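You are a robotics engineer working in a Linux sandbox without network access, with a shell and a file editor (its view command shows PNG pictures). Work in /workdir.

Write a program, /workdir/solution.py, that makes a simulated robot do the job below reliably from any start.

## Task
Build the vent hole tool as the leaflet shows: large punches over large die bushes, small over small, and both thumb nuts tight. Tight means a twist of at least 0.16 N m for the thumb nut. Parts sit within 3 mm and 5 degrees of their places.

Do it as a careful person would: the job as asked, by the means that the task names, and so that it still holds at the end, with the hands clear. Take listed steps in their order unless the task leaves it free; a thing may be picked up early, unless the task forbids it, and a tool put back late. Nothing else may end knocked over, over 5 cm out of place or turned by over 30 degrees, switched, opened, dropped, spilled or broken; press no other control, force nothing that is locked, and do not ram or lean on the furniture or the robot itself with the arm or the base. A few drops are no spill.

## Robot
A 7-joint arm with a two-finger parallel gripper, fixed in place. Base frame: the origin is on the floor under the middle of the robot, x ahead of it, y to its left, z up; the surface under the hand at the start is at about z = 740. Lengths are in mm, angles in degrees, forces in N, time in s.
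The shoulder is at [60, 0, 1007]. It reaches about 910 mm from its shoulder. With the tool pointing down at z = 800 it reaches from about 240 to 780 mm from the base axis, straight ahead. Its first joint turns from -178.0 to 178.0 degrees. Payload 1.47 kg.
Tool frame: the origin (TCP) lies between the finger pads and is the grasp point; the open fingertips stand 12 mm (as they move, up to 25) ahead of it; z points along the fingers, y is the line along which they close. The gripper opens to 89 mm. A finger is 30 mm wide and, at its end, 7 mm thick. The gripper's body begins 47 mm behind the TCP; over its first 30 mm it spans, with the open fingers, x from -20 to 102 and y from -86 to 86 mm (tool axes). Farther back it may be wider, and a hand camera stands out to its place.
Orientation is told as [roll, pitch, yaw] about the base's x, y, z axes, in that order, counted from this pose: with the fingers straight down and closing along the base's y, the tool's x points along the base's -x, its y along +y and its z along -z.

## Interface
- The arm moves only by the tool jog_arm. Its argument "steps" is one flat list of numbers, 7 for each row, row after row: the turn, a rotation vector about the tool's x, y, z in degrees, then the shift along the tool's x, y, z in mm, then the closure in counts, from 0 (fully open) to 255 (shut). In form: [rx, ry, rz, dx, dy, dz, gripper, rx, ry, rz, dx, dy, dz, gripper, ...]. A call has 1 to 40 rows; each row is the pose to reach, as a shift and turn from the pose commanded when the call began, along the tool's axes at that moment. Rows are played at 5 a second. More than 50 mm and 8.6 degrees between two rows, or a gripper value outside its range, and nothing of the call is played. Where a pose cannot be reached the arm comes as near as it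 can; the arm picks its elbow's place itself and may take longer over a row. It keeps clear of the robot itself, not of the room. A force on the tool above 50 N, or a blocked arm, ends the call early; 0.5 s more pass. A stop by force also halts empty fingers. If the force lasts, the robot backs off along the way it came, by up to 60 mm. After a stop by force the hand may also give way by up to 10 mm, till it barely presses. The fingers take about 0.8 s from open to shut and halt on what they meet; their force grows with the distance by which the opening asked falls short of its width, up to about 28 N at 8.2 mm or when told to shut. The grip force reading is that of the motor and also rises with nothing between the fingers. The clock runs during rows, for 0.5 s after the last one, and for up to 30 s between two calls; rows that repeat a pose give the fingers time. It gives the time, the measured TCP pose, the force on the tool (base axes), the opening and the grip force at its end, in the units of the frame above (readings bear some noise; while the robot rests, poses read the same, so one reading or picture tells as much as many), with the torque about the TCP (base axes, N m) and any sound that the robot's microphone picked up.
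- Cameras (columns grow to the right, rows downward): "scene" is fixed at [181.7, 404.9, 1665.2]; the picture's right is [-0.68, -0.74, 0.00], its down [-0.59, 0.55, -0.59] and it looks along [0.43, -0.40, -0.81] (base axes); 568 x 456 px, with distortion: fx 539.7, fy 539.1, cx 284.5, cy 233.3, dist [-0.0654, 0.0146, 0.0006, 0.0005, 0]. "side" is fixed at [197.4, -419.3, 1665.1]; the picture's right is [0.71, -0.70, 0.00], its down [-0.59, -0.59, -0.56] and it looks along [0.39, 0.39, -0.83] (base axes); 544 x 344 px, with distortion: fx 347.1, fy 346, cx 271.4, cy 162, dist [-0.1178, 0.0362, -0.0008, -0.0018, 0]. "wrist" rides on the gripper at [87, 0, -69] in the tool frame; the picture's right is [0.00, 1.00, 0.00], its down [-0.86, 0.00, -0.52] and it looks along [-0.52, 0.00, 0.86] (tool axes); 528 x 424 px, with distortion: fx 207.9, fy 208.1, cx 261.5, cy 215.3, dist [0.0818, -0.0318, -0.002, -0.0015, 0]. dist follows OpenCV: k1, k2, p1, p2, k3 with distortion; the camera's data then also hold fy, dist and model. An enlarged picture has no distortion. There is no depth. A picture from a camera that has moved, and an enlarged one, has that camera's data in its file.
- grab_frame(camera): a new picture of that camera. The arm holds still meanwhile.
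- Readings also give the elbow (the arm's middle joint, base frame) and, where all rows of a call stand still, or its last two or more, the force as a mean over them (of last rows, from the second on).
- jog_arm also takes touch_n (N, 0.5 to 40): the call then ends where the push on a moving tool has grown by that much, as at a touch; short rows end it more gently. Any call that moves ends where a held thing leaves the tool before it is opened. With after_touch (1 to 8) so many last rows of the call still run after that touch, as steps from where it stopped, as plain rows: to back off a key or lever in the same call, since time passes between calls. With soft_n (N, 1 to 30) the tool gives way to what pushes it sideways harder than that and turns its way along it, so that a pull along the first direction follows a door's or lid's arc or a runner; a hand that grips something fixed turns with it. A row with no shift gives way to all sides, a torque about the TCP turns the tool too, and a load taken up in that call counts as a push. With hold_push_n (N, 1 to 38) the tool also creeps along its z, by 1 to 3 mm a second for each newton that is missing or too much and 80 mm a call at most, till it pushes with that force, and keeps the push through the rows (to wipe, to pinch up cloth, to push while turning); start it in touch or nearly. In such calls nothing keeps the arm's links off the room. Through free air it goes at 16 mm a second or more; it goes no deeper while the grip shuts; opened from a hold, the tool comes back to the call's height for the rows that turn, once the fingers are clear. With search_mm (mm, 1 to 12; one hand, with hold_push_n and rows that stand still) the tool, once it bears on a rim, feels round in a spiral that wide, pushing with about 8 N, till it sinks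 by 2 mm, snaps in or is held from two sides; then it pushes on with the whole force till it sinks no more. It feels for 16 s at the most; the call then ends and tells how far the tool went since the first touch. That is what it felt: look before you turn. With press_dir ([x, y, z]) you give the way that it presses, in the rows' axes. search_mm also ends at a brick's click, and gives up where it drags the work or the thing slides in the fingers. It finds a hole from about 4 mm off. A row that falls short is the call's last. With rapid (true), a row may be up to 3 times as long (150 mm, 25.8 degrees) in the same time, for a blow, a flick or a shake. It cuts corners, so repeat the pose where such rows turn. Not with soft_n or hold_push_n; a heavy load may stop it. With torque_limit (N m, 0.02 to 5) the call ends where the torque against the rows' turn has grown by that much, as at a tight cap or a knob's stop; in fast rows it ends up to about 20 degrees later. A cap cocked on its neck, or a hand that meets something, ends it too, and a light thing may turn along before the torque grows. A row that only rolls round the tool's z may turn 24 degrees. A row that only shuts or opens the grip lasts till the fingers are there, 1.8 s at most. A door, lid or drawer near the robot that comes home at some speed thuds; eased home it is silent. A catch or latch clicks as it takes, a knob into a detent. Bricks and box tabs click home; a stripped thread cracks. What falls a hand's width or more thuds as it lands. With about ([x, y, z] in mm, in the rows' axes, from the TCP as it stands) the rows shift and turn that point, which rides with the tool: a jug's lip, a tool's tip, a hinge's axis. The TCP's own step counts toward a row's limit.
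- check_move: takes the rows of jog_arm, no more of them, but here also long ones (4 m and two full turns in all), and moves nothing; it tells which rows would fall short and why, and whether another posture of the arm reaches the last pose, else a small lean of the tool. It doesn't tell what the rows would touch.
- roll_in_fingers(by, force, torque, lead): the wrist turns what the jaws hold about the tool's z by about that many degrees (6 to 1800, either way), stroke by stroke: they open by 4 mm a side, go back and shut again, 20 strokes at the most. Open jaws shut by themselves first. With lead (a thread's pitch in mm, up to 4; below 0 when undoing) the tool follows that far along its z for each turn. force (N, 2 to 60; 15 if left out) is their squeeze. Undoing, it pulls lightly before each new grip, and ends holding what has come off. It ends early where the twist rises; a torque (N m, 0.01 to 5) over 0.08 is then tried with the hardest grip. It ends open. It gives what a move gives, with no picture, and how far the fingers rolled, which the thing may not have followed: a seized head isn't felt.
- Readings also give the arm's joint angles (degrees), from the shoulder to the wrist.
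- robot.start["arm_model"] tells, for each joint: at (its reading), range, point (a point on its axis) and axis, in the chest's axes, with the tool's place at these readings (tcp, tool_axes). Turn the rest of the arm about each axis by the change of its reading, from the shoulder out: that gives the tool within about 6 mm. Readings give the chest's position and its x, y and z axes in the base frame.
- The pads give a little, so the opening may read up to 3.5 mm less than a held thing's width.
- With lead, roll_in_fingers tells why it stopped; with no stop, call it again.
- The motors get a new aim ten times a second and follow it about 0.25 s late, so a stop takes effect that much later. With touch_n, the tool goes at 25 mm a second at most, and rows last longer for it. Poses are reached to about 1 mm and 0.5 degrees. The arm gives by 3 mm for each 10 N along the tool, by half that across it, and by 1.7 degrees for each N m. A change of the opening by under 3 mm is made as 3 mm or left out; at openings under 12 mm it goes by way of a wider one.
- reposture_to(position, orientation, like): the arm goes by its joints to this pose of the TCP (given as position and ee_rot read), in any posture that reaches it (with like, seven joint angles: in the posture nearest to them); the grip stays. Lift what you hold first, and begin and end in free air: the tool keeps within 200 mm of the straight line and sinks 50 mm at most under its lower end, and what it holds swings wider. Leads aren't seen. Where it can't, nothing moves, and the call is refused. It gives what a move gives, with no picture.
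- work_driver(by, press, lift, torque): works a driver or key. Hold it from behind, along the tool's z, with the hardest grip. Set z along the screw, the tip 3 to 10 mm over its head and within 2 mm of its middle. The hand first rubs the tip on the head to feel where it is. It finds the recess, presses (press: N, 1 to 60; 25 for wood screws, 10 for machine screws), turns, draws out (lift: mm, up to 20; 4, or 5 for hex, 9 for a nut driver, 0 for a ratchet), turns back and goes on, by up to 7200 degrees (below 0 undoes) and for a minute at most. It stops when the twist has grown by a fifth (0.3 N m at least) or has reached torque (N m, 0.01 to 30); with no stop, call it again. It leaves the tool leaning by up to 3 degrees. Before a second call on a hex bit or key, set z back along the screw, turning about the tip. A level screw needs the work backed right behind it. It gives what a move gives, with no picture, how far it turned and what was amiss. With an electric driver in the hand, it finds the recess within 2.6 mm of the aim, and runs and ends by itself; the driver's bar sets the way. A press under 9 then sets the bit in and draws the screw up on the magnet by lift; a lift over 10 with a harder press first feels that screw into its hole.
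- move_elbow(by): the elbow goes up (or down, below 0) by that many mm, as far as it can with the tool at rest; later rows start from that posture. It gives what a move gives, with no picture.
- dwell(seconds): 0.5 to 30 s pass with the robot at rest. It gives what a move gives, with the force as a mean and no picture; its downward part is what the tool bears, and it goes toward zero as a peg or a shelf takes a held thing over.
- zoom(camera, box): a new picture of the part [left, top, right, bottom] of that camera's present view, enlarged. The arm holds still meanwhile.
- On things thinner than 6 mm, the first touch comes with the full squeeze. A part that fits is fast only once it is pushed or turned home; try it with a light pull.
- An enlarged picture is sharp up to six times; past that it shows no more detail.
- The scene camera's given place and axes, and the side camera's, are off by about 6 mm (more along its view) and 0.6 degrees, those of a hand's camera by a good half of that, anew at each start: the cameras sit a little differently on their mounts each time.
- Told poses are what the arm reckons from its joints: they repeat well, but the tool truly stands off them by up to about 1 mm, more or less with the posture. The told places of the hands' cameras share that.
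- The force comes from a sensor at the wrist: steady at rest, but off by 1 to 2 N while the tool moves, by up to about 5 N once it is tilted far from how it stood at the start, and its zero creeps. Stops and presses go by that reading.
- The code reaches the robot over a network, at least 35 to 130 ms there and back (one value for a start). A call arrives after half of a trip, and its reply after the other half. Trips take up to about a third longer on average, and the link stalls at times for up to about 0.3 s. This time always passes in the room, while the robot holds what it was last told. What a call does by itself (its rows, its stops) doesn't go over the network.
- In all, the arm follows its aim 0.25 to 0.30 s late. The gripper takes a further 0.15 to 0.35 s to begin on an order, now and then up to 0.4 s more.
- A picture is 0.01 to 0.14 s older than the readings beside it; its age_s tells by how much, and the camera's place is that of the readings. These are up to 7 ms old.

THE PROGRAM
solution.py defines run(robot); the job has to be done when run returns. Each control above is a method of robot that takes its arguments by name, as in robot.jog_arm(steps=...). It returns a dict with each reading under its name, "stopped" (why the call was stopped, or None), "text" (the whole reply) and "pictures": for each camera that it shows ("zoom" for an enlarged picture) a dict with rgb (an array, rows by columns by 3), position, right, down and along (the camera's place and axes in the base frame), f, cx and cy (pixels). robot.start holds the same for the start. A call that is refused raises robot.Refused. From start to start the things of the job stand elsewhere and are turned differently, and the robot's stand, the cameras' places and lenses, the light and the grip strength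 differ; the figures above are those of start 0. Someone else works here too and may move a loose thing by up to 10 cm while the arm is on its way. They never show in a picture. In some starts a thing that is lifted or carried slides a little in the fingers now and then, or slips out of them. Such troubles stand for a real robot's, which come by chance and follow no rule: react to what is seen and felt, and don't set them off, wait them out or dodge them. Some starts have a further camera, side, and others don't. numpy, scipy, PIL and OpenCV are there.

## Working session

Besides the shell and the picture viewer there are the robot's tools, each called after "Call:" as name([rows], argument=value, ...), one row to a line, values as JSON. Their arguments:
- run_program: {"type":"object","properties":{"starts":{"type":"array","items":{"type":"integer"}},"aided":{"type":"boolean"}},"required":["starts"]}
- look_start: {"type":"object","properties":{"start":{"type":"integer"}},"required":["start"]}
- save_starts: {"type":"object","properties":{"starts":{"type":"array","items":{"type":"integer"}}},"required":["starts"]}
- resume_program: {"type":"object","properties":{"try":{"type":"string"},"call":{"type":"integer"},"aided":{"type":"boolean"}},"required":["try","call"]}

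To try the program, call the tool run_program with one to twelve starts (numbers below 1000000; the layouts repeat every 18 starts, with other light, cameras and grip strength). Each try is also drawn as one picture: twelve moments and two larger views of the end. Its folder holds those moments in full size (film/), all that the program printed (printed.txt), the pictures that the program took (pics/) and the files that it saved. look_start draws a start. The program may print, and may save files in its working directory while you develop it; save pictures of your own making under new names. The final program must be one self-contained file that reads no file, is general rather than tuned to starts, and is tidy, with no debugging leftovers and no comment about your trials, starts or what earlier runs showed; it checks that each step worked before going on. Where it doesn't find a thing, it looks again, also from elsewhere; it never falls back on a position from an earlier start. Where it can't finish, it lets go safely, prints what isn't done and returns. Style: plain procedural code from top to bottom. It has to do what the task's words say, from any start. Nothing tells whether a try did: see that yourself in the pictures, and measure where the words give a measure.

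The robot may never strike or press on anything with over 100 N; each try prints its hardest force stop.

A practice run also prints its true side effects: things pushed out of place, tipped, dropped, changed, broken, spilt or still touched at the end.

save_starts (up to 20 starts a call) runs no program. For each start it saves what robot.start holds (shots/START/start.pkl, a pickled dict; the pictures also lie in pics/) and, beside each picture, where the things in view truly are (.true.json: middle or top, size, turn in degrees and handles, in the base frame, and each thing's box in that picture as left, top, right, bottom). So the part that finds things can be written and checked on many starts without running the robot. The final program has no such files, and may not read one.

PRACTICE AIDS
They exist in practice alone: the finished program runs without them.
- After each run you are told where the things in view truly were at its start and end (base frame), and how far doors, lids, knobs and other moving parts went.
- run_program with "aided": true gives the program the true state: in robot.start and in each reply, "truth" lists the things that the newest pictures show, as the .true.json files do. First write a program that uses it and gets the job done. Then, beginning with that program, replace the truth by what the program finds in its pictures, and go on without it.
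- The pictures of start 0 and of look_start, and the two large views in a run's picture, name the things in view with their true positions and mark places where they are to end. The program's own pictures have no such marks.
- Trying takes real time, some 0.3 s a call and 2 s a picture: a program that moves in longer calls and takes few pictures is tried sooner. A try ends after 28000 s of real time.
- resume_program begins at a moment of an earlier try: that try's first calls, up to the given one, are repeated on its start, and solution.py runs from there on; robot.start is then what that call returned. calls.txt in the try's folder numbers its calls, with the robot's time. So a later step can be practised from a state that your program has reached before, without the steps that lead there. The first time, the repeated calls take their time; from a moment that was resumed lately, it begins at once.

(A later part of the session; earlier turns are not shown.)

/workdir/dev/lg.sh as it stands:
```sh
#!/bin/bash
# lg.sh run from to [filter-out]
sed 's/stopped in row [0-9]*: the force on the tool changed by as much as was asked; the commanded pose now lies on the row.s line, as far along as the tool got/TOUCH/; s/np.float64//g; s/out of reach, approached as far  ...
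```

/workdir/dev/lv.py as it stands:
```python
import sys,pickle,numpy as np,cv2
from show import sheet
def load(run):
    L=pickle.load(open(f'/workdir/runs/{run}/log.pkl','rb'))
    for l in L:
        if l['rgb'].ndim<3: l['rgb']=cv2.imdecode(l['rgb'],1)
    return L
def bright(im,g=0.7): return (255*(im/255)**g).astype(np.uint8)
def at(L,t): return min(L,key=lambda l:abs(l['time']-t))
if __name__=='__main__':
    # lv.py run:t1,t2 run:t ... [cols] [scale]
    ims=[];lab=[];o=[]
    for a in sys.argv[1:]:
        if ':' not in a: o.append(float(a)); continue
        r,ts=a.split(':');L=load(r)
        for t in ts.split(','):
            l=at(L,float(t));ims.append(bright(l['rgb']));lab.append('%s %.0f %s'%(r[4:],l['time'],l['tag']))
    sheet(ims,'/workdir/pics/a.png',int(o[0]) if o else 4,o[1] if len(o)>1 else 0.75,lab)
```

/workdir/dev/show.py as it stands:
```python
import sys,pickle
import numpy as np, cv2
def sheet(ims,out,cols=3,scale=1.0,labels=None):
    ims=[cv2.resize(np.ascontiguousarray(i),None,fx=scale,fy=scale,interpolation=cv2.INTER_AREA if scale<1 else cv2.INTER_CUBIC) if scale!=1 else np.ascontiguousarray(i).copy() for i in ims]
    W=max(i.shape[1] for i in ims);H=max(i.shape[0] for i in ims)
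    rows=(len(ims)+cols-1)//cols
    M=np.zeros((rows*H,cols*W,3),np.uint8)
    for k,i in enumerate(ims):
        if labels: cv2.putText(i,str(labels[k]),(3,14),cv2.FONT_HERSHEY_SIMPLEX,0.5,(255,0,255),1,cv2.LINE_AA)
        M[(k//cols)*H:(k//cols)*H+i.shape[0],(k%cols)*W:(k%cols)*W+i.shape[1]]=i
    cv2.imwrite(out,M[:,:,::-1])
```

Call:
run_program(starts=[1,3,4,5,7,10])

```text
start 1: the program ran to its end; ended at 665 s after 503 calls; force stops 0; side effects: none; picture: runs/010_start1/film.png
truly, at the start (base frame, mm): large die bush middle [672.0, -47.0, 751.0], turned 34.0 degrees; large spring sleeve middle [412.0, -220.0, 751.0], turned 116.0 degrees; large punch middle [551.0, -299.0, 760.0], turned 79.0 degrees; small die bush middle [723.0, -57.0, 751.0], turned 70.0 degrees; small spring sleeve middle [486.0, -278.0, 751.0], turned 163.0 degrees; small punch middle [368.0, -463.0, 760.0], turned 154.0 degrees; large die bush middle [422.0, 377.0, 751.0], turned 160.0 degrees; large spring sleeve middle [540.0, -340.0, 751.0], turned 176.0 degrees; large punch middle [678.0, -140.0, 760.0], turned 149.0 degrees; small die bush middle [568.0, 384.0, 751.0], turned 119.0 degrees; small spring sleeve middle [617.0, -239.0, 751.0], turned 57.0 degrees; small punch middle [673.0, -194.0, 760.0], turned -33.0 degrees; punch guide middle [443.0, 182.0, 746.0], turned -157.0 degrees; striker bar middle [641.0, 187.0, 745.0], turned -85.0 degrees; brass spacer middle [755.0, -4.0, 747.0], turned -137.0 degrees; buffer ring middle [635.0, 11.0, 744.0], turned 48.0 degrees
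truly, at the end (base frame, mm): large die bush middle [560.0, -66.0, 761.0], turned -22.0 degrees; large spring sleeve middle [560.0, 0.0, 796.0], turned 73.0 degrees; large punch middle [560.0, 0.0, 796.0], turned 50.0 degrees; small die bush middle [559.0, -100.0, 761.0], turned 163.0 degrees; small spring sleeve middle [560.0, -34.0, 796.0], turned 107.0 degrees; small punch middle [560.0, -99.0, 796.0], turned 154.0 degrees; large die bush middle [561.0, 0.0, 761.0], turned 21.0 degrees; large spring sleeve middle [560.0, -65.0, 796.0], turned 160.0 degrees; large punch middle [560.0, -65.0, 796.0], turned 101.0 degrees; small die bush middle [560.0, -34.0, 761.0], turned -9.0 degrees; small spring sleeve middle [560.0, -99.0, 796.0], turned 145.0 degrees; punch guide middle [560.0, -50.0, 782.0], turned -90.0 degrees; striker bar middle [560.0, -50.0, 822.0], turned 90.0 degrees; brass spacer middle [560.0, -134.0, 769.0], turned -95.0 degrees; buffer ring middle [636.0, 11.0, 744.0], turned 37.0 degrees; brass spacer middle [560.0, 34.0, 769.0], turned -13.0 degrees
Not done: buffer ring, buffer ring, thumb nut, thumb nut
built 16 surveys 5 t 664.7

start 3: the program ran to its end; ended at 805 s after 624 calls; force stops 0; side effects: none; picture: runs/010_start3/film.png
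truly, at the start (base frame, mm): large die bush middle [740.0, 177.0, 751.0], turned 74.0 degrees; large spring sleeve middle [671.0, 17.0, 751.0], turned -25.0 degrees; large punch middle [682.0, 164.0, 760.0], turned 126.0 degrees; small die bush middle [584.0, 219.0, 751.0], turned 42.0 degrees; small spring sleeve middle [490.0, -391.0, 751.0], turned -91.0 degrees; small punch middle [505.0, -170.0, 760.0], turned -133.0 degrees; large die bush middle [692.0, 111.0, 751.0], turned -81.0 degrees; large spring sleeve middle [602.0, -183.0, 751.0], turned 97.0 degrees; large punch middle [642.0, -39.0, 760.0], turned -35.0 degrees; small die bush middle [828.0, 286.0, 751.0], turned -27.0 degrees; small spring sleeve middle [620.0, -126.0, 751.0], turned 80.0 degrees; small punch middle [558.0, -148.0, 760.0], turned 104.0 degrees; punch guide middle [471.0, -25.0, 746.0], turned 109.0 degrees; striker bar middle [503.0, 272.0, 745.0], turned -79.0 degrees; brass spacer middle [670.0, 395.0, 747.0], turned 41.0 degrees; buffer ring middle [436.0, 144.0, 744.0], turned 0.0 degrees
truly, at the end (base frame, mm): large die bush middle [560.0, -17.0, 761.0], turned -8.0 degrees; large spring sleeve middle [561.0, 50.0, 796.0], turned -91.0 degrees; large punch middle [560.0, 50.0, 796.0], turned 52.0 degrees; small die bush middle [560.0, -51.0, 761.0], turned 109.0 degrees; small spring sleeve middle [560.0, -50.0, 796.0], turned 11.0 degrees; small punch middle [560.0, 16.0, 796.0], turned -39.0 degrees; large die bush middle [560.0, 49.0, 761.0], turned 179.0 degrees; large spring sleeve middle [560.0, -16.0, 796.0], turned 36.0 degrees; large punch middle [560.0, -16.0, 796.0], turned -84.0 degrees; small die bush middle [561.0, 16.0, 761.0], turned -129.0 degrees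; small spring sleeve middle [560.0, 16.0, 796.0], turned 6.0 degrees; small punch middle [560.0, -50.0, 796.0], turned -157.0 degrees; punch guide middle [560.0, 0.0, 782.0], turned -90.0 degrees; striker bar middle [560.0, -1.0, 822.0], turned 90.0 degrees; brass spacer middle [560.0, 84.0, 769.0], turned 5.0 degrees; buffer ring middle [436.0, 144.0, 744.0], turned -1.0 degrees
Not done: buffer ring, buffer ring, thumb nut, thumb nut
built 16 surveys 8 t 804.6

start 4: the program ran to its end; ended at 674 s after 535 calls; force stops 0; side effects: none; picture: runs/010_start4/film.png
truly, at the start (base frame, mm): large die bush middle [637.0, -11.0, 751.0], turned -79.0 degrees; large spring sleeve middle [574.0, -177.0, 751.0], turned -166.0 degrees; large punch middle [466.0, 46.0, 760.0], turned -124.0 degrees; small die bush middle [488.0, 193.0, 751.0], turned -179.0 degrees; small spring sleeve middle [698.0, 60.0, 751.0], turned -19.0 degrees; small punch middle [666.0, -219.0, 760.0], turned 23.0 degrees; large die bush middle [617.0, 305.0, 751.0], turned 74.0 degrees; large spring sleeve middle [503.0, -160.0, 751.0], turned -149.0 degrees; large punch middle [745.0, -52.0, 760.0], turned 168.0 degrees; small die bush middle [447.0, 186.0, 751.0], turned -10.0 degrees; small spring sleeve middle [508.0, -281.0, 751.0], turned -95.0 degrees; small punch middle [747.0, -176.0, 760.0], turned -87.0 degrees; punch guide middle [641.0, 158.0, 746.0], turned -96.0 degrees; striker bar middle [356.0, 197.0, 745.0], turned 87.0 degrees; brass spacer middle [744.0, 109.0, 747.0], turned -9.0 degrees; buffer ring middle [725.0, 165.0, 744.0], turned -169.0 degrees
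truly, at the end (base frame, mm): large die bush middle [560.0, 50.0, 761.0], turned -165.0 degrees; large spring sleeve middle [561.0, 51.0, 796.0], turned 146.0 degrees; large punch middle [473.0, 50.0, 748.0], turned 172.0 degrees; small die bush middle [561.0, -50.0, 761.0], turned -129.0 degrees; small spring sleeve middle [560.0, -50.0, 796.0], turned 44.0 degrees; small punch middle [560.0, 16.0, 796.0], turned 118.0 degrees; large spring sleeve middle [560.0, -16.0, 796.0], turned 162.0 degrees; large punch middle [560.0, -16.0, 796.0], turned 143.0 degrees; small die bush middle [560.0, 16.0, 761.0], turned -126.0 degrees; small spring sleeve middle [560.0, 16.0, 796.0], turned -154.0 degrees; small punch middle [560.0, -50.0, 796.0], turned 2.0 degrees; punch guide middle [560.0, 0.0, 782.0], turned -90.0 degrees; striker bar middle [356.0, 197.0, 745.0], turned 87.0 degrees; brass spacer middle [560.0, -84.0, 769.0], turned -64.0 degrees; buffer ring middle [725.0, 165.0, 744.0], turned -169.0 degrees; brass spacer middle [560.0, 84.0, 769.0], turned 83.0 degrees
Not done: large punch, striker bar, buffer ring, buffer ring, thumb nut, thumb nut
built 14 surveys 8 t 673.5

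start 5: the program ran to its end; ended at 523 s after 376 calls; force stops 0; side effects: none; picture: runs/010_start5/film.png
truly, at the start (base frame, mm): large die bush middle [696.0, -141.0, 751.0], turned -76.0 degrees; large spring sleeve middle [743.0, -340.0, 751.0], turned 141.0 degrees; large punch middle [604.0, -150.0, 760.0], turned 123.0 degrees; small die bush middle [396.0, 52.0, 751.0], turned -90.0 degrees; small spring sleeve middle [583.0, -192.0, 751.0], turned -62.0 degrees; small punch middle [654.0, -83.0, 760.0], turned 174.0 degrees; large die bush middle [486.0, -109.0, 751.0], turned -72.0 degrees; large spring sleeve middle [581.0, -553.0, 751.0], turned 142.0 degrees; large punch middle [525.0, -184.0, 760.0], turned 0.0 degrees; small die bush middle [430.0, 179.0, 751.0], turned 177.0 degrees; small spring sleeve middle [633.0, -199.0, 751.0], turned 143.0 degrees; small punch middle [440.0, -456.0, 760.0], turned 152.0 degrees; punch guide middle [580.0, 298.0, 746.0], turned 85.0 degrees; striker bar middle [699.0, 71.0, 745.0], turned -92.0 degrees; brass spacer middle [364.0, 157.0, 747.0], turned 147.0 degrees; buffer ring middle [427.0, -102.0, 744.0], turned 2.0 degrees
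truly, at the end (base frame, mm): large die bush middle [560.0, -66.0, 761.0], turned -131.0 degrees; large spring sleeve middle [743.0, -340.0, 751.0], turned 141.0 degrees; large punch middle [604.0, -150.0, 760.0], turned 123.0 degrees; small spring sleeve middle [583.0, -192.0, 751.0], turned -62.0 degrees; small punch middle [654.0, -83.0, 760.0], turned 174.0 degrees; large die bush middle [561.0, 0.0, 761.0], turned -163.0 degrees; large spring sleeve middle [560.0, -66.0, 796.0], turned 112.0 degrees; large punch middle [525.0, -184.0, 760.0], turned 0.0 degrees; small die bush middle [560.0, -34.0, 761.0], turned 60.0 degrees; small spring sleeve middle [561.0, -99.0, 796.0], turned -131.0 degrees; small punch middle [440.0, -456.0, 760.0], turned 152.0 degrees; punch guide middle [560.0, -50.0, 782.0], turned -90.0 degrees; striker bar middle [699.0, 71.0, 745.0], turned -92.0 degrees; brass spacer middle [560.0, 34.0, 769.0], turned 114.0 degrees; buffer ring middle [427.0, -102.0, 744.0], turned 2.0 degrees; buffer ring middle [708.0, -190.0, 744.0], turned 161.0 degrees
Not done: small spring sleeve, large spring sleeve, small punch, large punch, small punch, large punch, striker bar, buffer ring, buffer ring, thumb nut, thumb nut
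built 9 surveys 6 t 523.0

start 7: the program ran to its end; ended at 671 s after 540 calls; force stops 0; side effects: none; picture: runs/010_start7/film.png
truly, at the start (base frame, mm): large die bush middle [621.0, 188.0, 751.0], turned 0.0 degrees; large spring sleeve middle [442.0, 43.0, 751.0], turned 127.0 degrees; large punch middle [504.0, -315.0, 760.0], turned 68.0 degrees; small die bush middle [614.0, 300.0, 751.0], turned -42.0 degrees; small spring sleeve middle [399.0, -3.0, 751.0], turned -74.0 degrees; small punch middle [623.0, -248.0, 760.0], turned -50.0 degrees; large die bush middle [555.0, 54.0, 751.0], turned -128.0 degrees; large spring sleeve middle [557.0, -392.0, 751.0], turned -64.0 degrees; large punch middle [498.0, -161.0, 760.0], turned -113.0 degrees; small die bush middle [482.0, 38.0, 751.0], turned -179.0 degrees; small spring sleeve middle [725.0, -50.0, 751.0], turned 16.0 degrees; small punch middle [690.0, -52.0, 760.0], turned 163.0 degrees; punch guide middle [470.0, 449.0, 746.0], turned -75.0 degrees; striker bar middle [697.0, 363.0, 745.0], turned 108.0 degrees; brass spacer middle [551.0, 4.0, 747.0], turned -78.0 degrees; buffer ring middle [533.0, 200.0, 744.0], turned 110.0 degrees
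truly, at the end (base frame, mm): large die bush middle [610.0, 34.0, 761.0], turned -11.0 degrees; large spring sleeve middle [611.0, 100.0, 796.0], turned 43.0 degrees; large punch middle [610.0, 34.0, 796.0], turned 164.0 degrees; small spring sleeve middle [611.0, 66.0, 796.0], turned -163.0 degrees; small punch middle [610.0, 0.0, 796.0], turned 34.0 degrees; large die bush middle [610.0, 100.0, 761.0], turned 144.0 degrees; large spring sleeve middle [610.0, 34.0, 796.0], turned 49.0 degrees; large punch middle [610.0, 100.0, 796.0], turned -153.0 degrees; small spring sleeve middle [610.0, 0.0, 796.0], turned 87.0 degrees; punch guide middle [610.0, 50.0, 782.0], turned -90.0 degrees; striker bar middle [610.0, 50.0, 822.0], turned 90.0 degrees; brass spacer middle [610.0, 134.0, 769.0], turned -51.0 degrees; buffer ring middle [533.0, 200.0, 744.0], turned 110.0 degrees; buffer ring middle [797.0, -249.0, 744.0], turned 90.0 degrees; thumb nut middle [501.0, -248.0, 747.0], turned -96.0 degrees; thumb nut middle [732.0, 10.0, 747.0], turned 65.0 degrees
Not done: buffer ring, buffer ring, thumb nut, thumb nut
built 16 surveys 6 t 671.0

start 10: the program ran to its end; ended at 303 s after 244 calls; force stops 0; side effects: none; picture: runs/010_start10/film.png
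truly, at the start (base frame, mm): large die bush middle [614.0, 277.0, 751.0], turned -95.0 degrees; large spring sleeve middle [574.0, -102.0, 751.0], turned -14.0 degrees; large punch middle [552.0, 2.0, 760.0], turned 113.0 degrees; small die bush middle [348.0, 589.0, 751.0], turned 115.0 degrees; small spring sleeve middle [629.0, 176.0, 751.0], turned -42.0 degrees; small punch middle [672.0, 5.0, 760.0], turned 173.0 degrees; large die bush middle [615.0, 604.0, 751.0], turned -143.0 degrees; large spring sleeve middle [521.0, -214.0, 751.0], turned -161.0 degrees; large punch middle [563.0, -222.0, 760.0], turned -147.0 degrees; small die bush middle [475.0, 408.0, 751.0], turned 17.0 degrees; small spring sleeve middle [556.0, 39.0, 751.0], turned 3.0 degrees; small punch middle [529.0, -112.0, 760.0], turned 3.0 degrees; punch guide middle [609.0, 465.0, 746.0], turned -98.0 degrees; striker bar middle [718.0, 434.0, 745.0], turned -114.0 degrees; brass spacer middle [375.0, 531.0, 747.0], turned -156.0 degrees; buffer ring middle [495.0, -75.0, 744.0], turned -103.0 degrees
truly, at the end (base frame, mm): large die bush middle [614.0, 277.0, 751.0], turned -95.0 degrees; large spring sleeve middle [574.0, -102.0, 751.0], turned -14.0 degrees; large punch middle [552.0, 2.0, 760.0], turned 113.0 degrees; small die bush middle [560.0, 216.0, 761.0], turned -25.0 degrees; small spring sleeve middle [629.0, 176.0, 751.0], turned -42.0 degrees; small punch middle [672.0, 5.0, 760.0], turned 173.0 degrees; large die bush middle [560.0, 183.0, 761.0], turned -116.0 degrees; large spring sleeve middle [521.0, -214.0, 751.0], turned -161.0 degrees; large punch middle [563.0, -222.0, 760.0], turned -147.0 degrees; small die bush middle [560.0, 150.0, 761.0], turned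 62.0 degrees; small spring sleeve middle [556.0, 39.0, 751.0], turned 3.0 degrees; small punch middle [529.0, -112.0, 760.0], turned 3.0 degrees; punch guide middle [609.0, 465.0, 746.0], turned -98.0 degrees; striker bar middle [718.0, 434.0, 745.0], turned -114.0 degrees; brass spacer middle [375.0, 531.0, 747.0], turned -156.0 degrees; buffer ring middle [495.0, -75.0, 744.0], turned -103.0 degrees
Not done: large die bush, brass spacer, brass spacer, punch guide, small spring sleeve, large spring sleeve, small spring sleeve, large spring sleeve, small punch, large punch, small punch, large punch, striker bar, buffer ring, buffer ring, thumb nut, thumb nut
built 3 surveys 6 t 302.8
```

```bash
cd /workdir; F="oblong\|leaflet \[\|steer\|stock\|TOUCH\|lined"; echo S1; W=170 dev/lg.sh 010_start1 480 600 "$F" | head -24; echo S10; W=170 dev/lg.sh 010_start10 135 230 "$F" | head -20; echo S5;  W=170 dev/lg.sh 010_start5 340 460 "$F" | head -24; echo S4;  W=170 dev/lg.sh 010_start4 500 600 "$F" | head -24; grep -h "stop:" runs/010_*/dbg.txt | cut -c1-220 | head -30
```

```text
S1
 482.1  look striker bar 641.2,186.8,740.0 y95.4 s0.92 -> ['striker bar 641.4,187.4,740.0 y95.2 s0.92', 'striker bar 641.4,187.4,740.0 y275.2 s0.92']
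 485.6  hover (6.0, 0.0, 77, 0.0, 0.0, (2.0), True) [-0.38 -0.52  0.  ] yaw -0.2 s0.91 err [-0.57 -0.21 -0.04]
 489.8  taken gap 33.9 err [-0.57 -0.21  0.66] [-0.39] s0.90 free [-0.29 -1.97  1.2 ]
 498.8  held [-0.56 -1.91 -0.16] s0.91 slid 0.00 gap 33.9
 503.6   down [-0.03  0.3   0.1 ] [0.7, 0.6, -0.9] [0.2, -0.4, 89.7]
 507.5  seated [0.26 0.46 0.  ] s0.92
 507.5 STEP 16 buffer ring call 346
 511.2  look buffer ring 636.1,10.1,740.0 y0.0 s0.81 -> ['buffer ring 636.1,10.5,740.0 y0.0 s0.83', 'large die bush 637.5,10.5,740.0 y0.0 s0.68']
 513.3  hover (6.0, (0.0), 0, 0.0, 0.0, (2.0), True) [-0.07 -0.29  0.  ] yaw 0.0 s0.44 err [-0.53  0.3  -0.75]
 517.7  taken gap 15.7 err [ 0.07 -0.7   0.65] [-0.51] s0.12 free [-4.84 -5.02  0.62]
 533.9    stop: None [ 0.48  1.99 -1.  ] [0.4, 0.5, 0.5] []
 545.6  look buffer ring 636.6,10.0,740.0 y0.0 s0.83 -> ['buffer ring 636.4,9.9,740.0 y0.0 s0.82', 'large die bush 637.9,9.9,740.0 y0.0 s0.67']
 547.6  hover (6.0, (0.0), 0, 0.0, 0.0, (2.0), True) [ 0.37 -0.17  0.  ] yaw 0.0 s0.40 err [-0.12 -0.32 -1.35]
 552.0  taken gap 15.7 err [-0.72 -0.02 -0.35] [0.23] s0.13 free [-2.28 -2.11  1.94]
 580.6  look buffer ring 636.0,9.2,740.0 y0.0 s0.75 -> ['buffer ring 636.0,9.9,740.0 y0.0 s0.82', 'large die bush 637.6,9.9,740.0 y0.0 s0.71']
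 582.7  hover (6.0, (0.0), 0, 0.0, 0.0, (2.0), True) [ 0.19 -0.11  0.  ] yaw 0.0 s0.43 err [ 0.3  -0.41 -0.95]
 587.1  taken gap 15.2 err [-0.1  -0.21  0.75] [0.15] s0.13 free [-1.78 -2.31  0.68]
S10
 135.2  hover (6.0, (0.0), 0, 0.0, 0.0, (14.0), True) [0.29 0.46 0.  ] yaw 0.0 s0.75 err [-1.24 -0.12  0.09]
 139.3    stop: None [-1.83 -0.97 -0.03] [0.1, 0.3, -0.1] []
 139.3  taken gap 16.0 err [-0.94 -0.52 -0.31] [0.39] s0.79 free [ 0.26 -0.12 -0.45]
 148.1  held [-0.3  -0.33 -0.28] s0.87 slid 0.06 gap 16.0
 153.2   down [-0.08 -0.22 -0.  ] [-0.1, 0.0, 0.0] [0.1, -0.1, 104.9]
 156.9  seated [-0.29 -0.1   0.  ] s0.76
 156.9 STEP 3 large die bush call 113
 185.8  look large die bush 613.9,276.2,740.0 y0.0 s0.79 -> ['large punch 615.8,277.2,740.0 y0.0 s0.75', 'large die bush 614.0,276.3,740.0 y0.0 s0.69']
 185.8  no grasp
 214.0  look large die bush 613.7,276.5,740.0 y0.0 s0.81 -> ['large punch 615.5,277.3,740.0 y0.0 s0.75', 'large die bush 613.6,276.5,740.0 y0.0 s0.68']
 214.0  no grasp
S5
 340.8  look large spring sleeve 518.1,-475.0,740.0 y133.8 s1.00 -> ['large spring sleeve 518.5,-474.9,740.0 y133.8 s0.95', 'brass spacer 517.8,-474.2,740.0 y133.8 s0.81'
 342.9  hover (6.0, (0.0), 0, 0.0, 0.0, (8.0), True) [-0.09  0.31  0.  ] yaw 0.0 s0.76 err [-0.39  0.06  0.02]
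 347.9  taken gap 21.6 err [ 0.21 -0.04  0.32] [-0.17] s0.76 free [ 0.65  0.84 -0.08]
 354.8  held [ 0.81  0.85 -0.04] s0.79 slid 0.03 gap 21.6
 356.7    stop: None [-2.26  0.21 -0.6 ] [0.3, -0.3, 0.2] []
 358.8   down [-0.19 -0.13  0.1 ] [0.2, -0.2, 1.0] [0.0, -0.3, 104.4]
 362.5  seated [-0.35 -0.28  0.  ] s0.70
 362.5 STEP 9 small spring sleeve call 259
 366.2  look small spring sleeve 582.9,-191.7,740.0 y0.0 s0.85 -> ['small spring sleeve 582.7,-192.5,740.0 y0.0 s0.96']
 370.9  hover (6.0, (0.8), 128, 0.0, 0.0, (8.0), True) [-1.79 -2.41  0.  ] yaw 0.0 s0.06 err [-0.23 -0.03  0.09]
 403.0  look small spring sleeve 582.3,-191.8,740.0 y0.0 s0.81 -> ['small spring sleeve 582.6,-192.4,740.0 y0.0 s0.96']
 408.1  hover (6.0, (0.8), 128, 0.0, 0.0, (8.0), True) [-1.57 -7.63  0.  ] yaw 0.0 s0.11 err [-0.12  0.26  0.09]
 439.7  look small spring sleeve 583.1,-191.3,740.0 y0.0 s0.76 -> ['small spring sleeve 582.8,-192.6,740.0 y0.0 s0.96']
 444.6  hover (6.0, (0.8), 128, 0.0, 0.0, (8.0), True) [-1.62 -7.4   0.  ] yaw 0.0 s0.10 err [ 1.02 -0.05  0.09]
S4
 522.3  look large punch 745.0,-51.2,740.0 y0.0 s0.74 -> ['large punch 745.4,-51.4,740.0 y0.0 s0.94', 'small punch 747.3,-50.9,740.0 y0.0 s0.39']
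 524.8  hover (6.0, (0.2), -30, 0.0, 0.0, (32.5), True) [ 0.27 -0.29  0.  ] yaw 0.0 s0.73 err [-0.11  0.69  0.31]
 529.2  taken gap 17.6 err [ 0.09 -0.01  0.21] [0.61] s0.74 free [-0.01 -0.73  0.1 ]
 533.3  held [-0.59 -0.71  0.22] s0.86 slid 0.06 gap 17.6
 540.7   down [ 0.36 -0.44  0.  ] [-1.1, 0.7, 3.8] [0.0, 0.2, 120.4]
 542.3    stop: None [ 0.37 -0.22  2.9 ] [0.3, 0.7, -0.3] []
 545.0    stop: None [-0.4  0.6 -3. ] [0.0, 0.6, -0.7] []
 545.0  seated [ 0.68 -0.32  0.  ] s0.66
 545.0 STEP 13 small punch call 393
 547.5  look small punch 665.8,-218.6,740.0 y0.0 s0.61 -> ['small punch 666.3,-219.1,740.0 y0.0 s0.89', 'large punch 664.5,-220.2,740.0 y0.0 s0.30']
 549.5  hover (6.0, (0.0), 0, 0.0, 0.0, (32.5), True) [0.26 0.2  0.  ] yaw 0.0 s0.56 err [ 0.06 -0.64  0.17]
 553.9  taken gap 13.6 err [0.16 0.46 0.17] [0.27] s0.39 free [-0.27 -0.57 -0.71]
 560.5  held [-0.5  -0.53  0.31] s0.74 slid 0.51 gap 13.6
 561.5  held [0.11 0.12 0.17] s0.75 slid 0.10 gap 13.6
 568.9   down [ 0.05  0.42 -0.32] [0.1, 0.6, -0.1] [0.0, -0.5, -105.2]
 572.6  seated [0.22 0.63 0.  ] s0.63
 572.6 STEP 14 large punch call 414
 585.8    stop: None [-2.29 -0.3   0.9 ] [0.0, 0.1, 0.1] []
 144.0    stop: None [-0.59  0.81 -2.74] [0.4, 0.1, 0.4] []
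 200.0    stop: None [-1.67 -0.18 -1.58] [0.2, 0.7, 0.9] []
 345.1    stop: None [0.34 0.34 2.3 ] [0.3, 0.5, 0.4] []
 347.5    stop: None [-0.2 -0.4 -2.4] [0.4, 0.7, 0.3] []
 398.8    stop: None [ 0.4  1.5 -4.9] [0.4, 0.5, 0.7] []
 448.5    stop: None [-1.24 -0.32  2.51] [0.8, 0.6, 0.4] []
 451.2    stop: None [-0.1 -0.2 -2.8] [1.1, 0.8, 0.8] []
 533.9    stop: None [ 0.48  1.99 -1.  ] [0.4, 0.5, 0.5] []
 630.5    stop: None [ 1.05 -0.77 -1.6 ] [0.4, 0.4, 0.4] []
  78.8    stop: None [0.57 0.38 2.49] [-0.3, 0.9, 2.5] []
  82.7    stop: None [-0.8  0.1 -2.6] [0.0, 0.1, -0.7] []
 139.3    stop: None [-1.83 -0.97 -0.03] [0.1, 0.3, -0.1] []
  85.2    stop: stopped in row 5: it sank and bears again, or is held from two sides; the commanded pose is now the measured one [ -1.4   0.1 -11.6] [-0.2, 0.2, 1.2] []
 112.5    stop: None [-0.2 -0.2 -8. ] [0.1, -0.1, -0.9] []
 115.9    stop: None [0.3 0.2 2.9] [0.1, -0.3, -0.3] []
 118.3    stop: None [-0.1 -0.1 -2.5] [-0.1, -0.4, -0.2] []
 123.8    stop: None [-1.56  1.37  1.13] [-0.5, 0.5, 0.4] []
 166.2    stop: None [ 0.3 -0.4 -2. ] [0.3, -0.2, -0.4] []
 377.1    stop: None [-0.1  0.1 -7.9] [-0.3, 0.3, -2.8] []
 389.3    stop: stopped in row 5: it sank and bears again, or is held from two sides; the commanded pose is now the measured one [ -0.9   0.  -33.2] [0.0, 0.7, -2.6] []
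 500.4    stop: None [-1.51 -0.62 -1.43] [0.4, -0.2, -0.4] []
 583.2    stop: stopped in row 5: it sank and bears again, or is held from two sides; the commanded pose is now the measured one [ -2.1   2.  -31.6] [0.6, -0.2, 0.7] []
 658.9    stop: None [-0.59 -0.3  -2.14] [-0.9, 0.4, 0.4] []
 662.4    stop: None [-0.45 -2.77 -1.2 ] [0.3, 0.0, 0.2] []
 722.7    stop: None [ 1.36 -0.39  4.95] [-0.5, 0.6, 1.7] []
 723.8    stop: None [-1.54  1.71 -5.25] [-1.0, 0.4, 0.1] []
 745.1    stop: None [-0.52 -0.86  2.  ] [-0.6, -0.1, -0.2] []
 759.2    stop: None [ 1.13 -1.55  3.55] [-1.1, 0.4, 1.3] []
 761.3    stop: None [-1.47  1.35 -4.85] [-1.1, 0.3, 0.2] []
 778.7    stop: None [-1.93  0.1  -0.9 ] [-0.7, 0.3, 0.0] []
```

```bash
cd /workdir && F="oblong\|leaflet \[\|stock\|TOUCH\|stop: None"; grep -n "help" runs/010_*/dbg.txt | cut -c1-190; echo; W=170 dev/lg.sh 010_start3 60 86 "$F"; W=170 dev/lg.sh 010_start3 365 392 "$F" | tail -11;  W=170 dev/lg.sh 010_start3 566 586 "$F" | tail -11; grep -n "large punch" runs/010_start4/dbg.txt | grep -v stock | cut -c1-150 | head; grep -h "no grasp\|travel short" runs/010_*/dbg.txt | cut -c1-200 | head
```

```text
runs/010_start1/dbg.txt:132: 370.0   help {'hold_push_n': 6.0} [ 1.94  0.42 30.91] [-0.4, 1.2, 6.1] None
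runs/010_start1/dbg.txt:134: 388.8   help {'hold_push_n': 10.0, 'search_mm': 2.5} [ 1.5   1.33 24.6 ] [1.2, -0.3, 7.4] None
runs/010_start1/dbg.txt:136: 393.8   help {'hold_push_n': 12.0} [ 0.02  1.17 -2.1 ] [-4.0, -1.6, 12.3] None
runs/010_start3/dbg.txt:18:  80.6   help {'hold_push_n': 6.0} [ 0.51 -0.57 11.5 ] [-3.3, 0.1, 5.8] None
runs/010_start3/dbg.txt:21:  85.2   help {'hold_push_n': 10.0, 'search_mm': 2.5} [-0.51 -0.09 -0.39] [-0.2, 0.2, 1.2] stopped in row 5: it sank and bears again, or is held from two sides; th
runs/010_start3/dbg.txt:36: 112.5   help {'hold_push_n': 6.0} [-0.05 -0.28  3.  ] [0.1, -0.1, -0.9] None
runs/010_start3/dbg.txt:56: 161.6   help {'hold_push_n': 6.0} [ 0.29 -0.15  0.3 ] [-1.9, -0.6, 4.4] None
runs/010_start3/dbg.txt:121: 377.1   help {'hold_push_n': 6.0} [ 0.28  0.06 50.2 ] [-0.3, 0.3, -2.8] None
runs/010_start3/dbg.txt:124: 389.3   help {'hold_push_n': 10.0, 'search_mm': 2.5} [-0.35  0.45 -1.2 ] [0.0, 0.7, -2.6] stopped in row 5: it sank and bears again, or is held from two sides; t
runs/010_start3/dbg.txt:187: 545.5   help {'hold_push_n': 6.0} [0.83 0.11 7.6 ] [-1.5, -2.0, 4.7] None
runs/010_start3/dbg.txt:199: 573.5   help {'hold_push_n': 6.0} [ 1.51  0.42 30.7 ] [-0.2, -0.5, 4.7] None
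runs/010_start3/dbg.txt:202: 583.2   help {'hold_push_n': 10.0, 'search_mm': 2.5} [-0.33  2.45 -0.8 ] [0.6, -0.2, 0.7] stopped in row 5: it sank and bears again, or is held from two sides; t
runs/010_start4/dbg.txt:18:  74.7   help {'hold_push_n': 6.0} [0.61 0.46 0.2 ] [-1.8, 0.2, 3.7] None
runs/010_start4/dbg.txt:90: 272.2   help {'hold_push_n': 6.0} [0.4  0.21 4.6 ] [-3.0, 0.0, 3.1] None
runs/010_start4/dbg.txt:93: 282.3   help {'hold_push_n': 10.0, 'search_mm': 2.5} [-0.62 -0.09  4.2 ] [1.2, 0.4, -2.6] stopped in row 5: it sank and bears again, or is held from two sides; th
runs/010_start4/dbg.txt:95: 285.1   help {'hold_push_n': 12.0} [0.38 0.21 4.3 ] [-3.2, 0.2, 9.5] None
runs/010_start4/dbg.txt:102: 299.6   help {'hold_push_n': 6.0} [0.1  0.25 4.4 ] [-2.7, 0.2, 3.1] None
runs/010_start4/dbg.txt:105: 312.5   help {'hold_push_n': 10.0, 'search_mm': 2.5} [-0.11  0.55  4.1 ] [0.3, 1.8, -2.5] stopped in row 5: it sank and bears again, or is held from two sides; t
runs/010_start4/dbg.txt:107: 315.3   help {'hold_push_n': 12.0} [-0.11  0.55  4.1 ] [-5.6, 1.8, 8.8] None
runs/010_start4/dbg.txt:120: 352.2   help {'hold_push_n': 6.0} [ 0.35 -0.18 45.4 ] [0.3, 0.2, -3.1] None
runs/010_start7/dbg.txt:167: 467.7   help {'hold_push_n': 6.0} [ 0.32  0.03 -0.  ] [-2.2, -1.3, 7.4] None

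  62.3  look small die bush 584.9,219.2,740.0 y0.0 s0.60 -> ['small die bush 584.5,219.1,740.0 y0.0 s0.84', 'small punch 586.7,219.8,740.0 y0.0 s0.73']
  64.3  hover (6.0, (0.0), 0, 0.0, 0.0, (14.0), True) [0.17 0.06 0.  ] yaw 0.0 s0.70 err [-0.3   0.78 -0.01]
  68.5  taken gap 16.1 err [ 0.2  -0.22  0.29] [0.05] s0.43 free [-0.34 -0.41  0.08]
  75.3  held [-1.35 -1.45  0.39] s0.50 slid 0.15 gap 16.1
  75.3   steer [-0.59  0.34 11.8 ] yaw 0 0.0
  76.3   steer [0.11 0.51 6.7 ] yaw 0 0.0
  77.2   lined up [ 1.18 -1.17  3.7 ] [0.2, -0.3, -90.3]
  79.0   down [ 0.51 -0.67 11.7 ] [-0.4, -0.2, 0.1] [0.1, -0.3, -90.3]
  80.6   help {'hold_push_n': 6.0} [ 0.51 -0.57 11.5 ] [-3.3, 0.1, 5.8] None
  82.0   down [ 0.41 -0.47 11.2 ] [-0.7, -0.1, 0.1] [0.1, -0.3, -90.3]
  85.2    stop: stopped in row 5: it sank and bears again, or is held from two sides; the commanded pose is now the measured one [ -1.4   0.1 -11.6] [-0.2, 0.2, 1.2] []
  85.2   help {'hold_push_n': 10.0, 'search_mm': 2.5} [-0.51 -0.09 -0.39] [-0.2, 0.2, 1.2] stopped in row 5: it sank and bears again, or is held from two sides; the comma
  85.2   down [-0.51 -0.09 -0.39] [-0.2, 0.2, 1.2] [0.8, 0.1, -90.3]
 371.6  held [-0.4  -1.05 -0.01] s0.55 slid 0.00 gap 42.0
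 371.6   steer [ 0.78  0.21 12.6 ] yaw 0 0.0
 372.6   steer [-1.12  0.11  7.4 ] yaw 0 0.0
 373.4   lined up [0.78 0.11 2.4 ] [0.0, -0.2, -89.6]
 375.5   down [ 0.38  0.01 58.1 ] [0.5, 0.2, -2.6] [0.0, -0.2, -89.8]
 377.1   help {'hold_push_n': 6.0} [ 0.28  0.06 50.2 ] [-0.3, 0.3, -2.8] None
 379.2   down [ 0.08  0.21 32.  ] [0.4, 0.9, -2.9] [0.0, -0.2, -89.8]
 389.3    stop: stopped in row 5: it sank and bears again, or is held from two sides; the commanded pose is now the measured one [ -0.9   0.  -33.2] [0.0, 0.7, -2.6] []
 389.3   help {'hold_push_n': 10.0, 'search_mm': 2.5} [-0.35  0.45 -1.2 ] [0.0, 0.7, -2.6] stopped in row 5: it sank and bears again, or is held from two sides; the comma
 389.3   down [-0.35  0.45 -1.2 ] [0.0, 0.7, -2.6] [1.0, 0.3, -89.4]
 568.1  held [-0.66 -0.76  0.2 ] s0.36 slid 0.19 gap 13.9
 568.1   steer [ 0.11  0.78 11.9 ] yaw -15 0.0
 569.1   steer [-0.89 -0.72  6.5 ] yaw -15 0.0
 569.9   lined up [ 0.19 -0.15  3.6 ] [-0.1, -0.6, -104.8]
 571.9   down [ 0.92  0.24 30.9 ] [0.5, -0.2, 0.3] [-0.1, -0.5, -104.9]
 573.5   help {'hold_push_n': 6.0} [ 1.51  0.42 30.7 ] [-0.2, -0.5, 4.7] None
 574.9   down [ 2.03 -0.14 30.8 ] [0.7, -0.4, 0.7] [0.2, -0.4, -104.8]
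 583.2    stop: stopped in row 5: it sank and bears again, or is held from two sides; the commanded pose is now the measured one [ -2.1   2.  -31.6] [0.6, -0.2, 0.7] []
 583.2   help {'hold_push_n': 10.0, 'search_mm': 2.5} [-0.33  2.45 -0.8 ] [0.6, -0.2, 0.7] stopped in row 5: it sank and bears again, or is held from two sides; the comma
 583.2   down [-0.33  2.45 -0.8 ] [0.6, -0.2, 0.7] [-0.2, 0.1, -104.8]
22:  83.3  look large die bush 617.6,304.9,740.0 y0.0 s0.84 -> ['large die bush 617.6,305.3,740.0 y0.0 s0.75', 'large punch 619.2,306.4,740.0 y0.0 s0.
46: 138.8  look large die bush 637.9,-10.9,740.0 y0.0 s0.68 -> ['large die bush 637.8,-11.5,740.0 y0.0 s0.74', 'large punch 640.1,-11.1,740.0 y0.0 s0.
166: 460.4  look small punch 747.5,-175.8,740.0 y0.0 s0.65 -> ['small punch 747.8,-175.9,740.0 y0.0 s0.95', 'large punch 747.1,-178.1,740.0 y0.0 s0.33
175: 485.6 STEP 12 large punch call 339
176: 488.1  look large punch 466.8,46.5,740.0 y0.0 s0.73 -> ['large punch 466.7,46.0,740.0 y0.0 s0.95', 'small punch 468.6,45.1,740.0 y0.0 s0.41']
183: 522.3  look large punch 745.0,-51.2,740.0 y0.0 s0.74 -> ['large punch 745.4,-51.4,740.0 y0.0 s0.94', 'small punch 747.3,-50.9,740.0 y0.0 s0.39']
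195: 547.5  look small punch 665.8,-218.6,740.0 y0.0 s0.61 -> ['small punch 666.3,-219.1,740.0 y0.0 s0.89', 'large punch 664.5,-220.2,740.0 y0.0 s0.30
205: 572.6 STEP 14 large punch call 414
  85.7  no grasp
 185.8  no grasp
 214.0  no grasp
 243.1  no grasp
 272.1  no grasp
 301.2  no grasp
  92.2  no grasp
 196.2  no grasp
 225.8  no grasp
 683.9    travel short 5.978520257825063 830.0 (array([ 794.26, -287.79,  897.14]), np.float64(-21.40272113346208), np.float64(25.000000000000004)) (array([ 812.44, -298.47,  791.05]), np.float64(8.47
```

```bash
cd /workdir && F="oblong\|leaflet \[\|stock\|TOUCH\|stop: None"; W=170 dev/lg.sh 010_start3 555 590 "$F" | head -4; W=170 dev/lg.sh 010_start3 583.3 590 "$F"; W=190 dev/lg.sh 010_start4 255 356 "$F\|steer"; W=250 dev/lg.sh 010_start4 488 522 "oblong\|leaflet \[\|stock"; cd dev; python3 lv.py 010_start3:561,568.1,587,75.3 010_start4:266,291,320,326 010_start5:370.9 010_start1:517.7,513.3 010_start10:185.8
```

```text
 556.6  hover (6.0, (0.0), 0, 0.0, 0.0, (32.5), True) [ 0.52 -0.64  0.  ] yaw 0.0 s0.62 err [0.23 0.09 1.17]
 561.6  taken gap 13.9 err [ 0.53  0.29 -0.03] [0.65] s0.34 free [ 0.23 -0.46 -0.16]
 568.1  held [-0.66 -0.76  0.2 ] s0.36 slid 0.19 gap 13.9
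 568.1   steer [ 0.11  0.78 11.9 ] yaw -15 0.0
 587.4  seated [-0.    0.87  0.  ] s0.64
 587.4 STEP 14 large punch call 429
 258.2  taken gap 42.0 err [-0.13  0.28  0.7 ] [0.56] s0.64 free [ 0.01 -1.   -0.52]
 263.5  held [-0.43 -5.3   0.51] s0.63 slid 0.00 gap 42.0
 265.3   lined up [ 0.45 -0.65  2.7 ] [-0.1, 0.2, -90.1]
 270.6   down [0.25 0.21 4.7 ] [0.1, 0.1, -2.7] [0.1, -0.1, -90.0]
 272.2   help {'hold_push_n': 6.0} [0.4  0.21 4.6 ] [-3.0, 0.0, 3.1] None
 273.4   down [0.25 0.31 4.7 ] [0.2, 0.0, -2.7] [0.1, -0.1, -90.0]
 282.3    stop: stopped in row 5: it sank and bears again, or is held from two sides; the commanded pose is now the measured one [-1.2 -0.4 -0.5] [1.2, 0.4, -2.6] []
 282.3   help {'hold_push_n': 10.0, 'search_mm': 2.5} [-0.62 -0.09  4.2 ] [1.2, 0.4, -2.6] stopped in row 5: it sank and bears again, or is held from two sides; the commanded pose is now the
 283.4   down [-0.62 -0.09  4.2 ] [0.8, 0.4, -3.0] [0.8, -0.1, -90.0]
 285.1   help {'hold_push_n': 12.0} [0.38 0.21 4.3 ] [-3.2, 0.2, 9.5] None
 286.3   down [0.18 0.21 4.2 ] [-0.1, 0.7, -2.4] [0.8, -0.1, -90.1]
 290.9  held [-0.45 -5.05  0.59] s0.62 slid 0.00 gap 42.0
 292.7   lined up [-0.54  0.6   2.8 ] [-0.3, 0.3, -89.5]
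 298.0   down [-0.14  0.25  4.5 ] [-0.4, 0.2, -2.2] [-0.3, 0.2, -89.6]
 299.6   help {'hold_push_n': 6.0} [0.1  0.25 4.4 ] [-2.7, 0.2, 3.1] None
 300.9   down [-0.14  0.15  4.5 ] [-0.4, -0.1, -2.4] [-0.3, 0.2, -89.6]
 312.5    stop: stopped in row 5: it sank and bears again, or is held from two sides; the commanded pose is now the measured one [-0.1  0.3 -0.4] [0.3, 1.8, -2.5] []
 312.5   help {'hold_push_n': 10.0, 'search_mm': 2.5} [-0.11  0.55  4.1 ] [0.3, 1.8, -2.5] stopped in row 5: it sank and bears again, or is held from two sides; the commanded pose is now the
 313.6   down [-0.11  0.55  4.1 ] [0.3, 1.2, -2.6] [0.0, 0.4, -88.9]
 315.3   help {'hold_push_n': 12.0} [-0.11  0.55  4.1 ] [-5.6, 1.8, 8.8] None
 316.4   down [-0.11  0.55  4.1 ] [-0.2, 1.4, -0.7] [0.0, 0.4, -88.9]
 324.5  held [ 0.22 -5.14  0.06] s0.66 slid 0.00 gap 42.0
 327.9  set down punch guide 533.4,191.3,740.0 y21.8 s0.00 744.4001586984214
 333.8  look punch guide 533.4,191.3,740.0 y21.8 s1.00 -> ['punch guide 533.8,191.5,740.0 y21.7 s0.78', 'punch guide 531.6,190.8,740.0 y201.8 s0.43']
 335.8  hover (6.0, 0.0, 0, 0.0, 0.0, (2.5), True) [0.08 0.06 0.  ] yaw -0.0 s0.64 err [ 0.04  0.13 -0.2 ]
 340.8  taken gap 42.0 err [0.14 0.03 0.1 ] [-0.1] s0.62 free [-0.22 -0.59  0.25]
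 346.6  held [-0.15 -0.69  0.73] s0.59 slid 0.00 gap 42.0
 348.4   lined up [ 0.35 -0.73  1.9 ] [-0.1, -0.1, -90.0]
 350.5   down [ 0.15 -0.22 57.9 ] [0.4, 0.5, -3.0] [-0.1, -0.3, -89.9]
 352.2   help {'hold_push_n': 6.0} [ 0.35 -0.18 45.4 ] [0.3, 0.2, -3.1] None
 355.6   down [-0.25 -0.92  1.7 ] [0.2, 0.3, -2.5] [-0.1, -0.3, -90.0]
 488.1  look large punch 466.8,46.5,740.0 y0.0 s0.73 -> ['large punch 466.7,46.0,740.0 y0.0 s0.95', 'small punch 468.6,45.1,740.0 y0.0 s0.41']
 490.2  hover (6.0, (0.0), 0, 0.0, 0.0, (32.5), True) [ 0.27 -0.01  0.  ] yaw 0.0 s0.68 err [-0.69 -0.86 -0.89]
 494.4  taken gap 17.6 err [ 0.31 -0.06  0.31] [0.25] s0.58 free [-0.64 -1.    0.21]
 497.6    stop: stopped in row 5: the held thing left the tool; the commanded pose is now the measured one [-66.84  43.46  -8.9 ] [0.2, 0.6, -0.3] []
```

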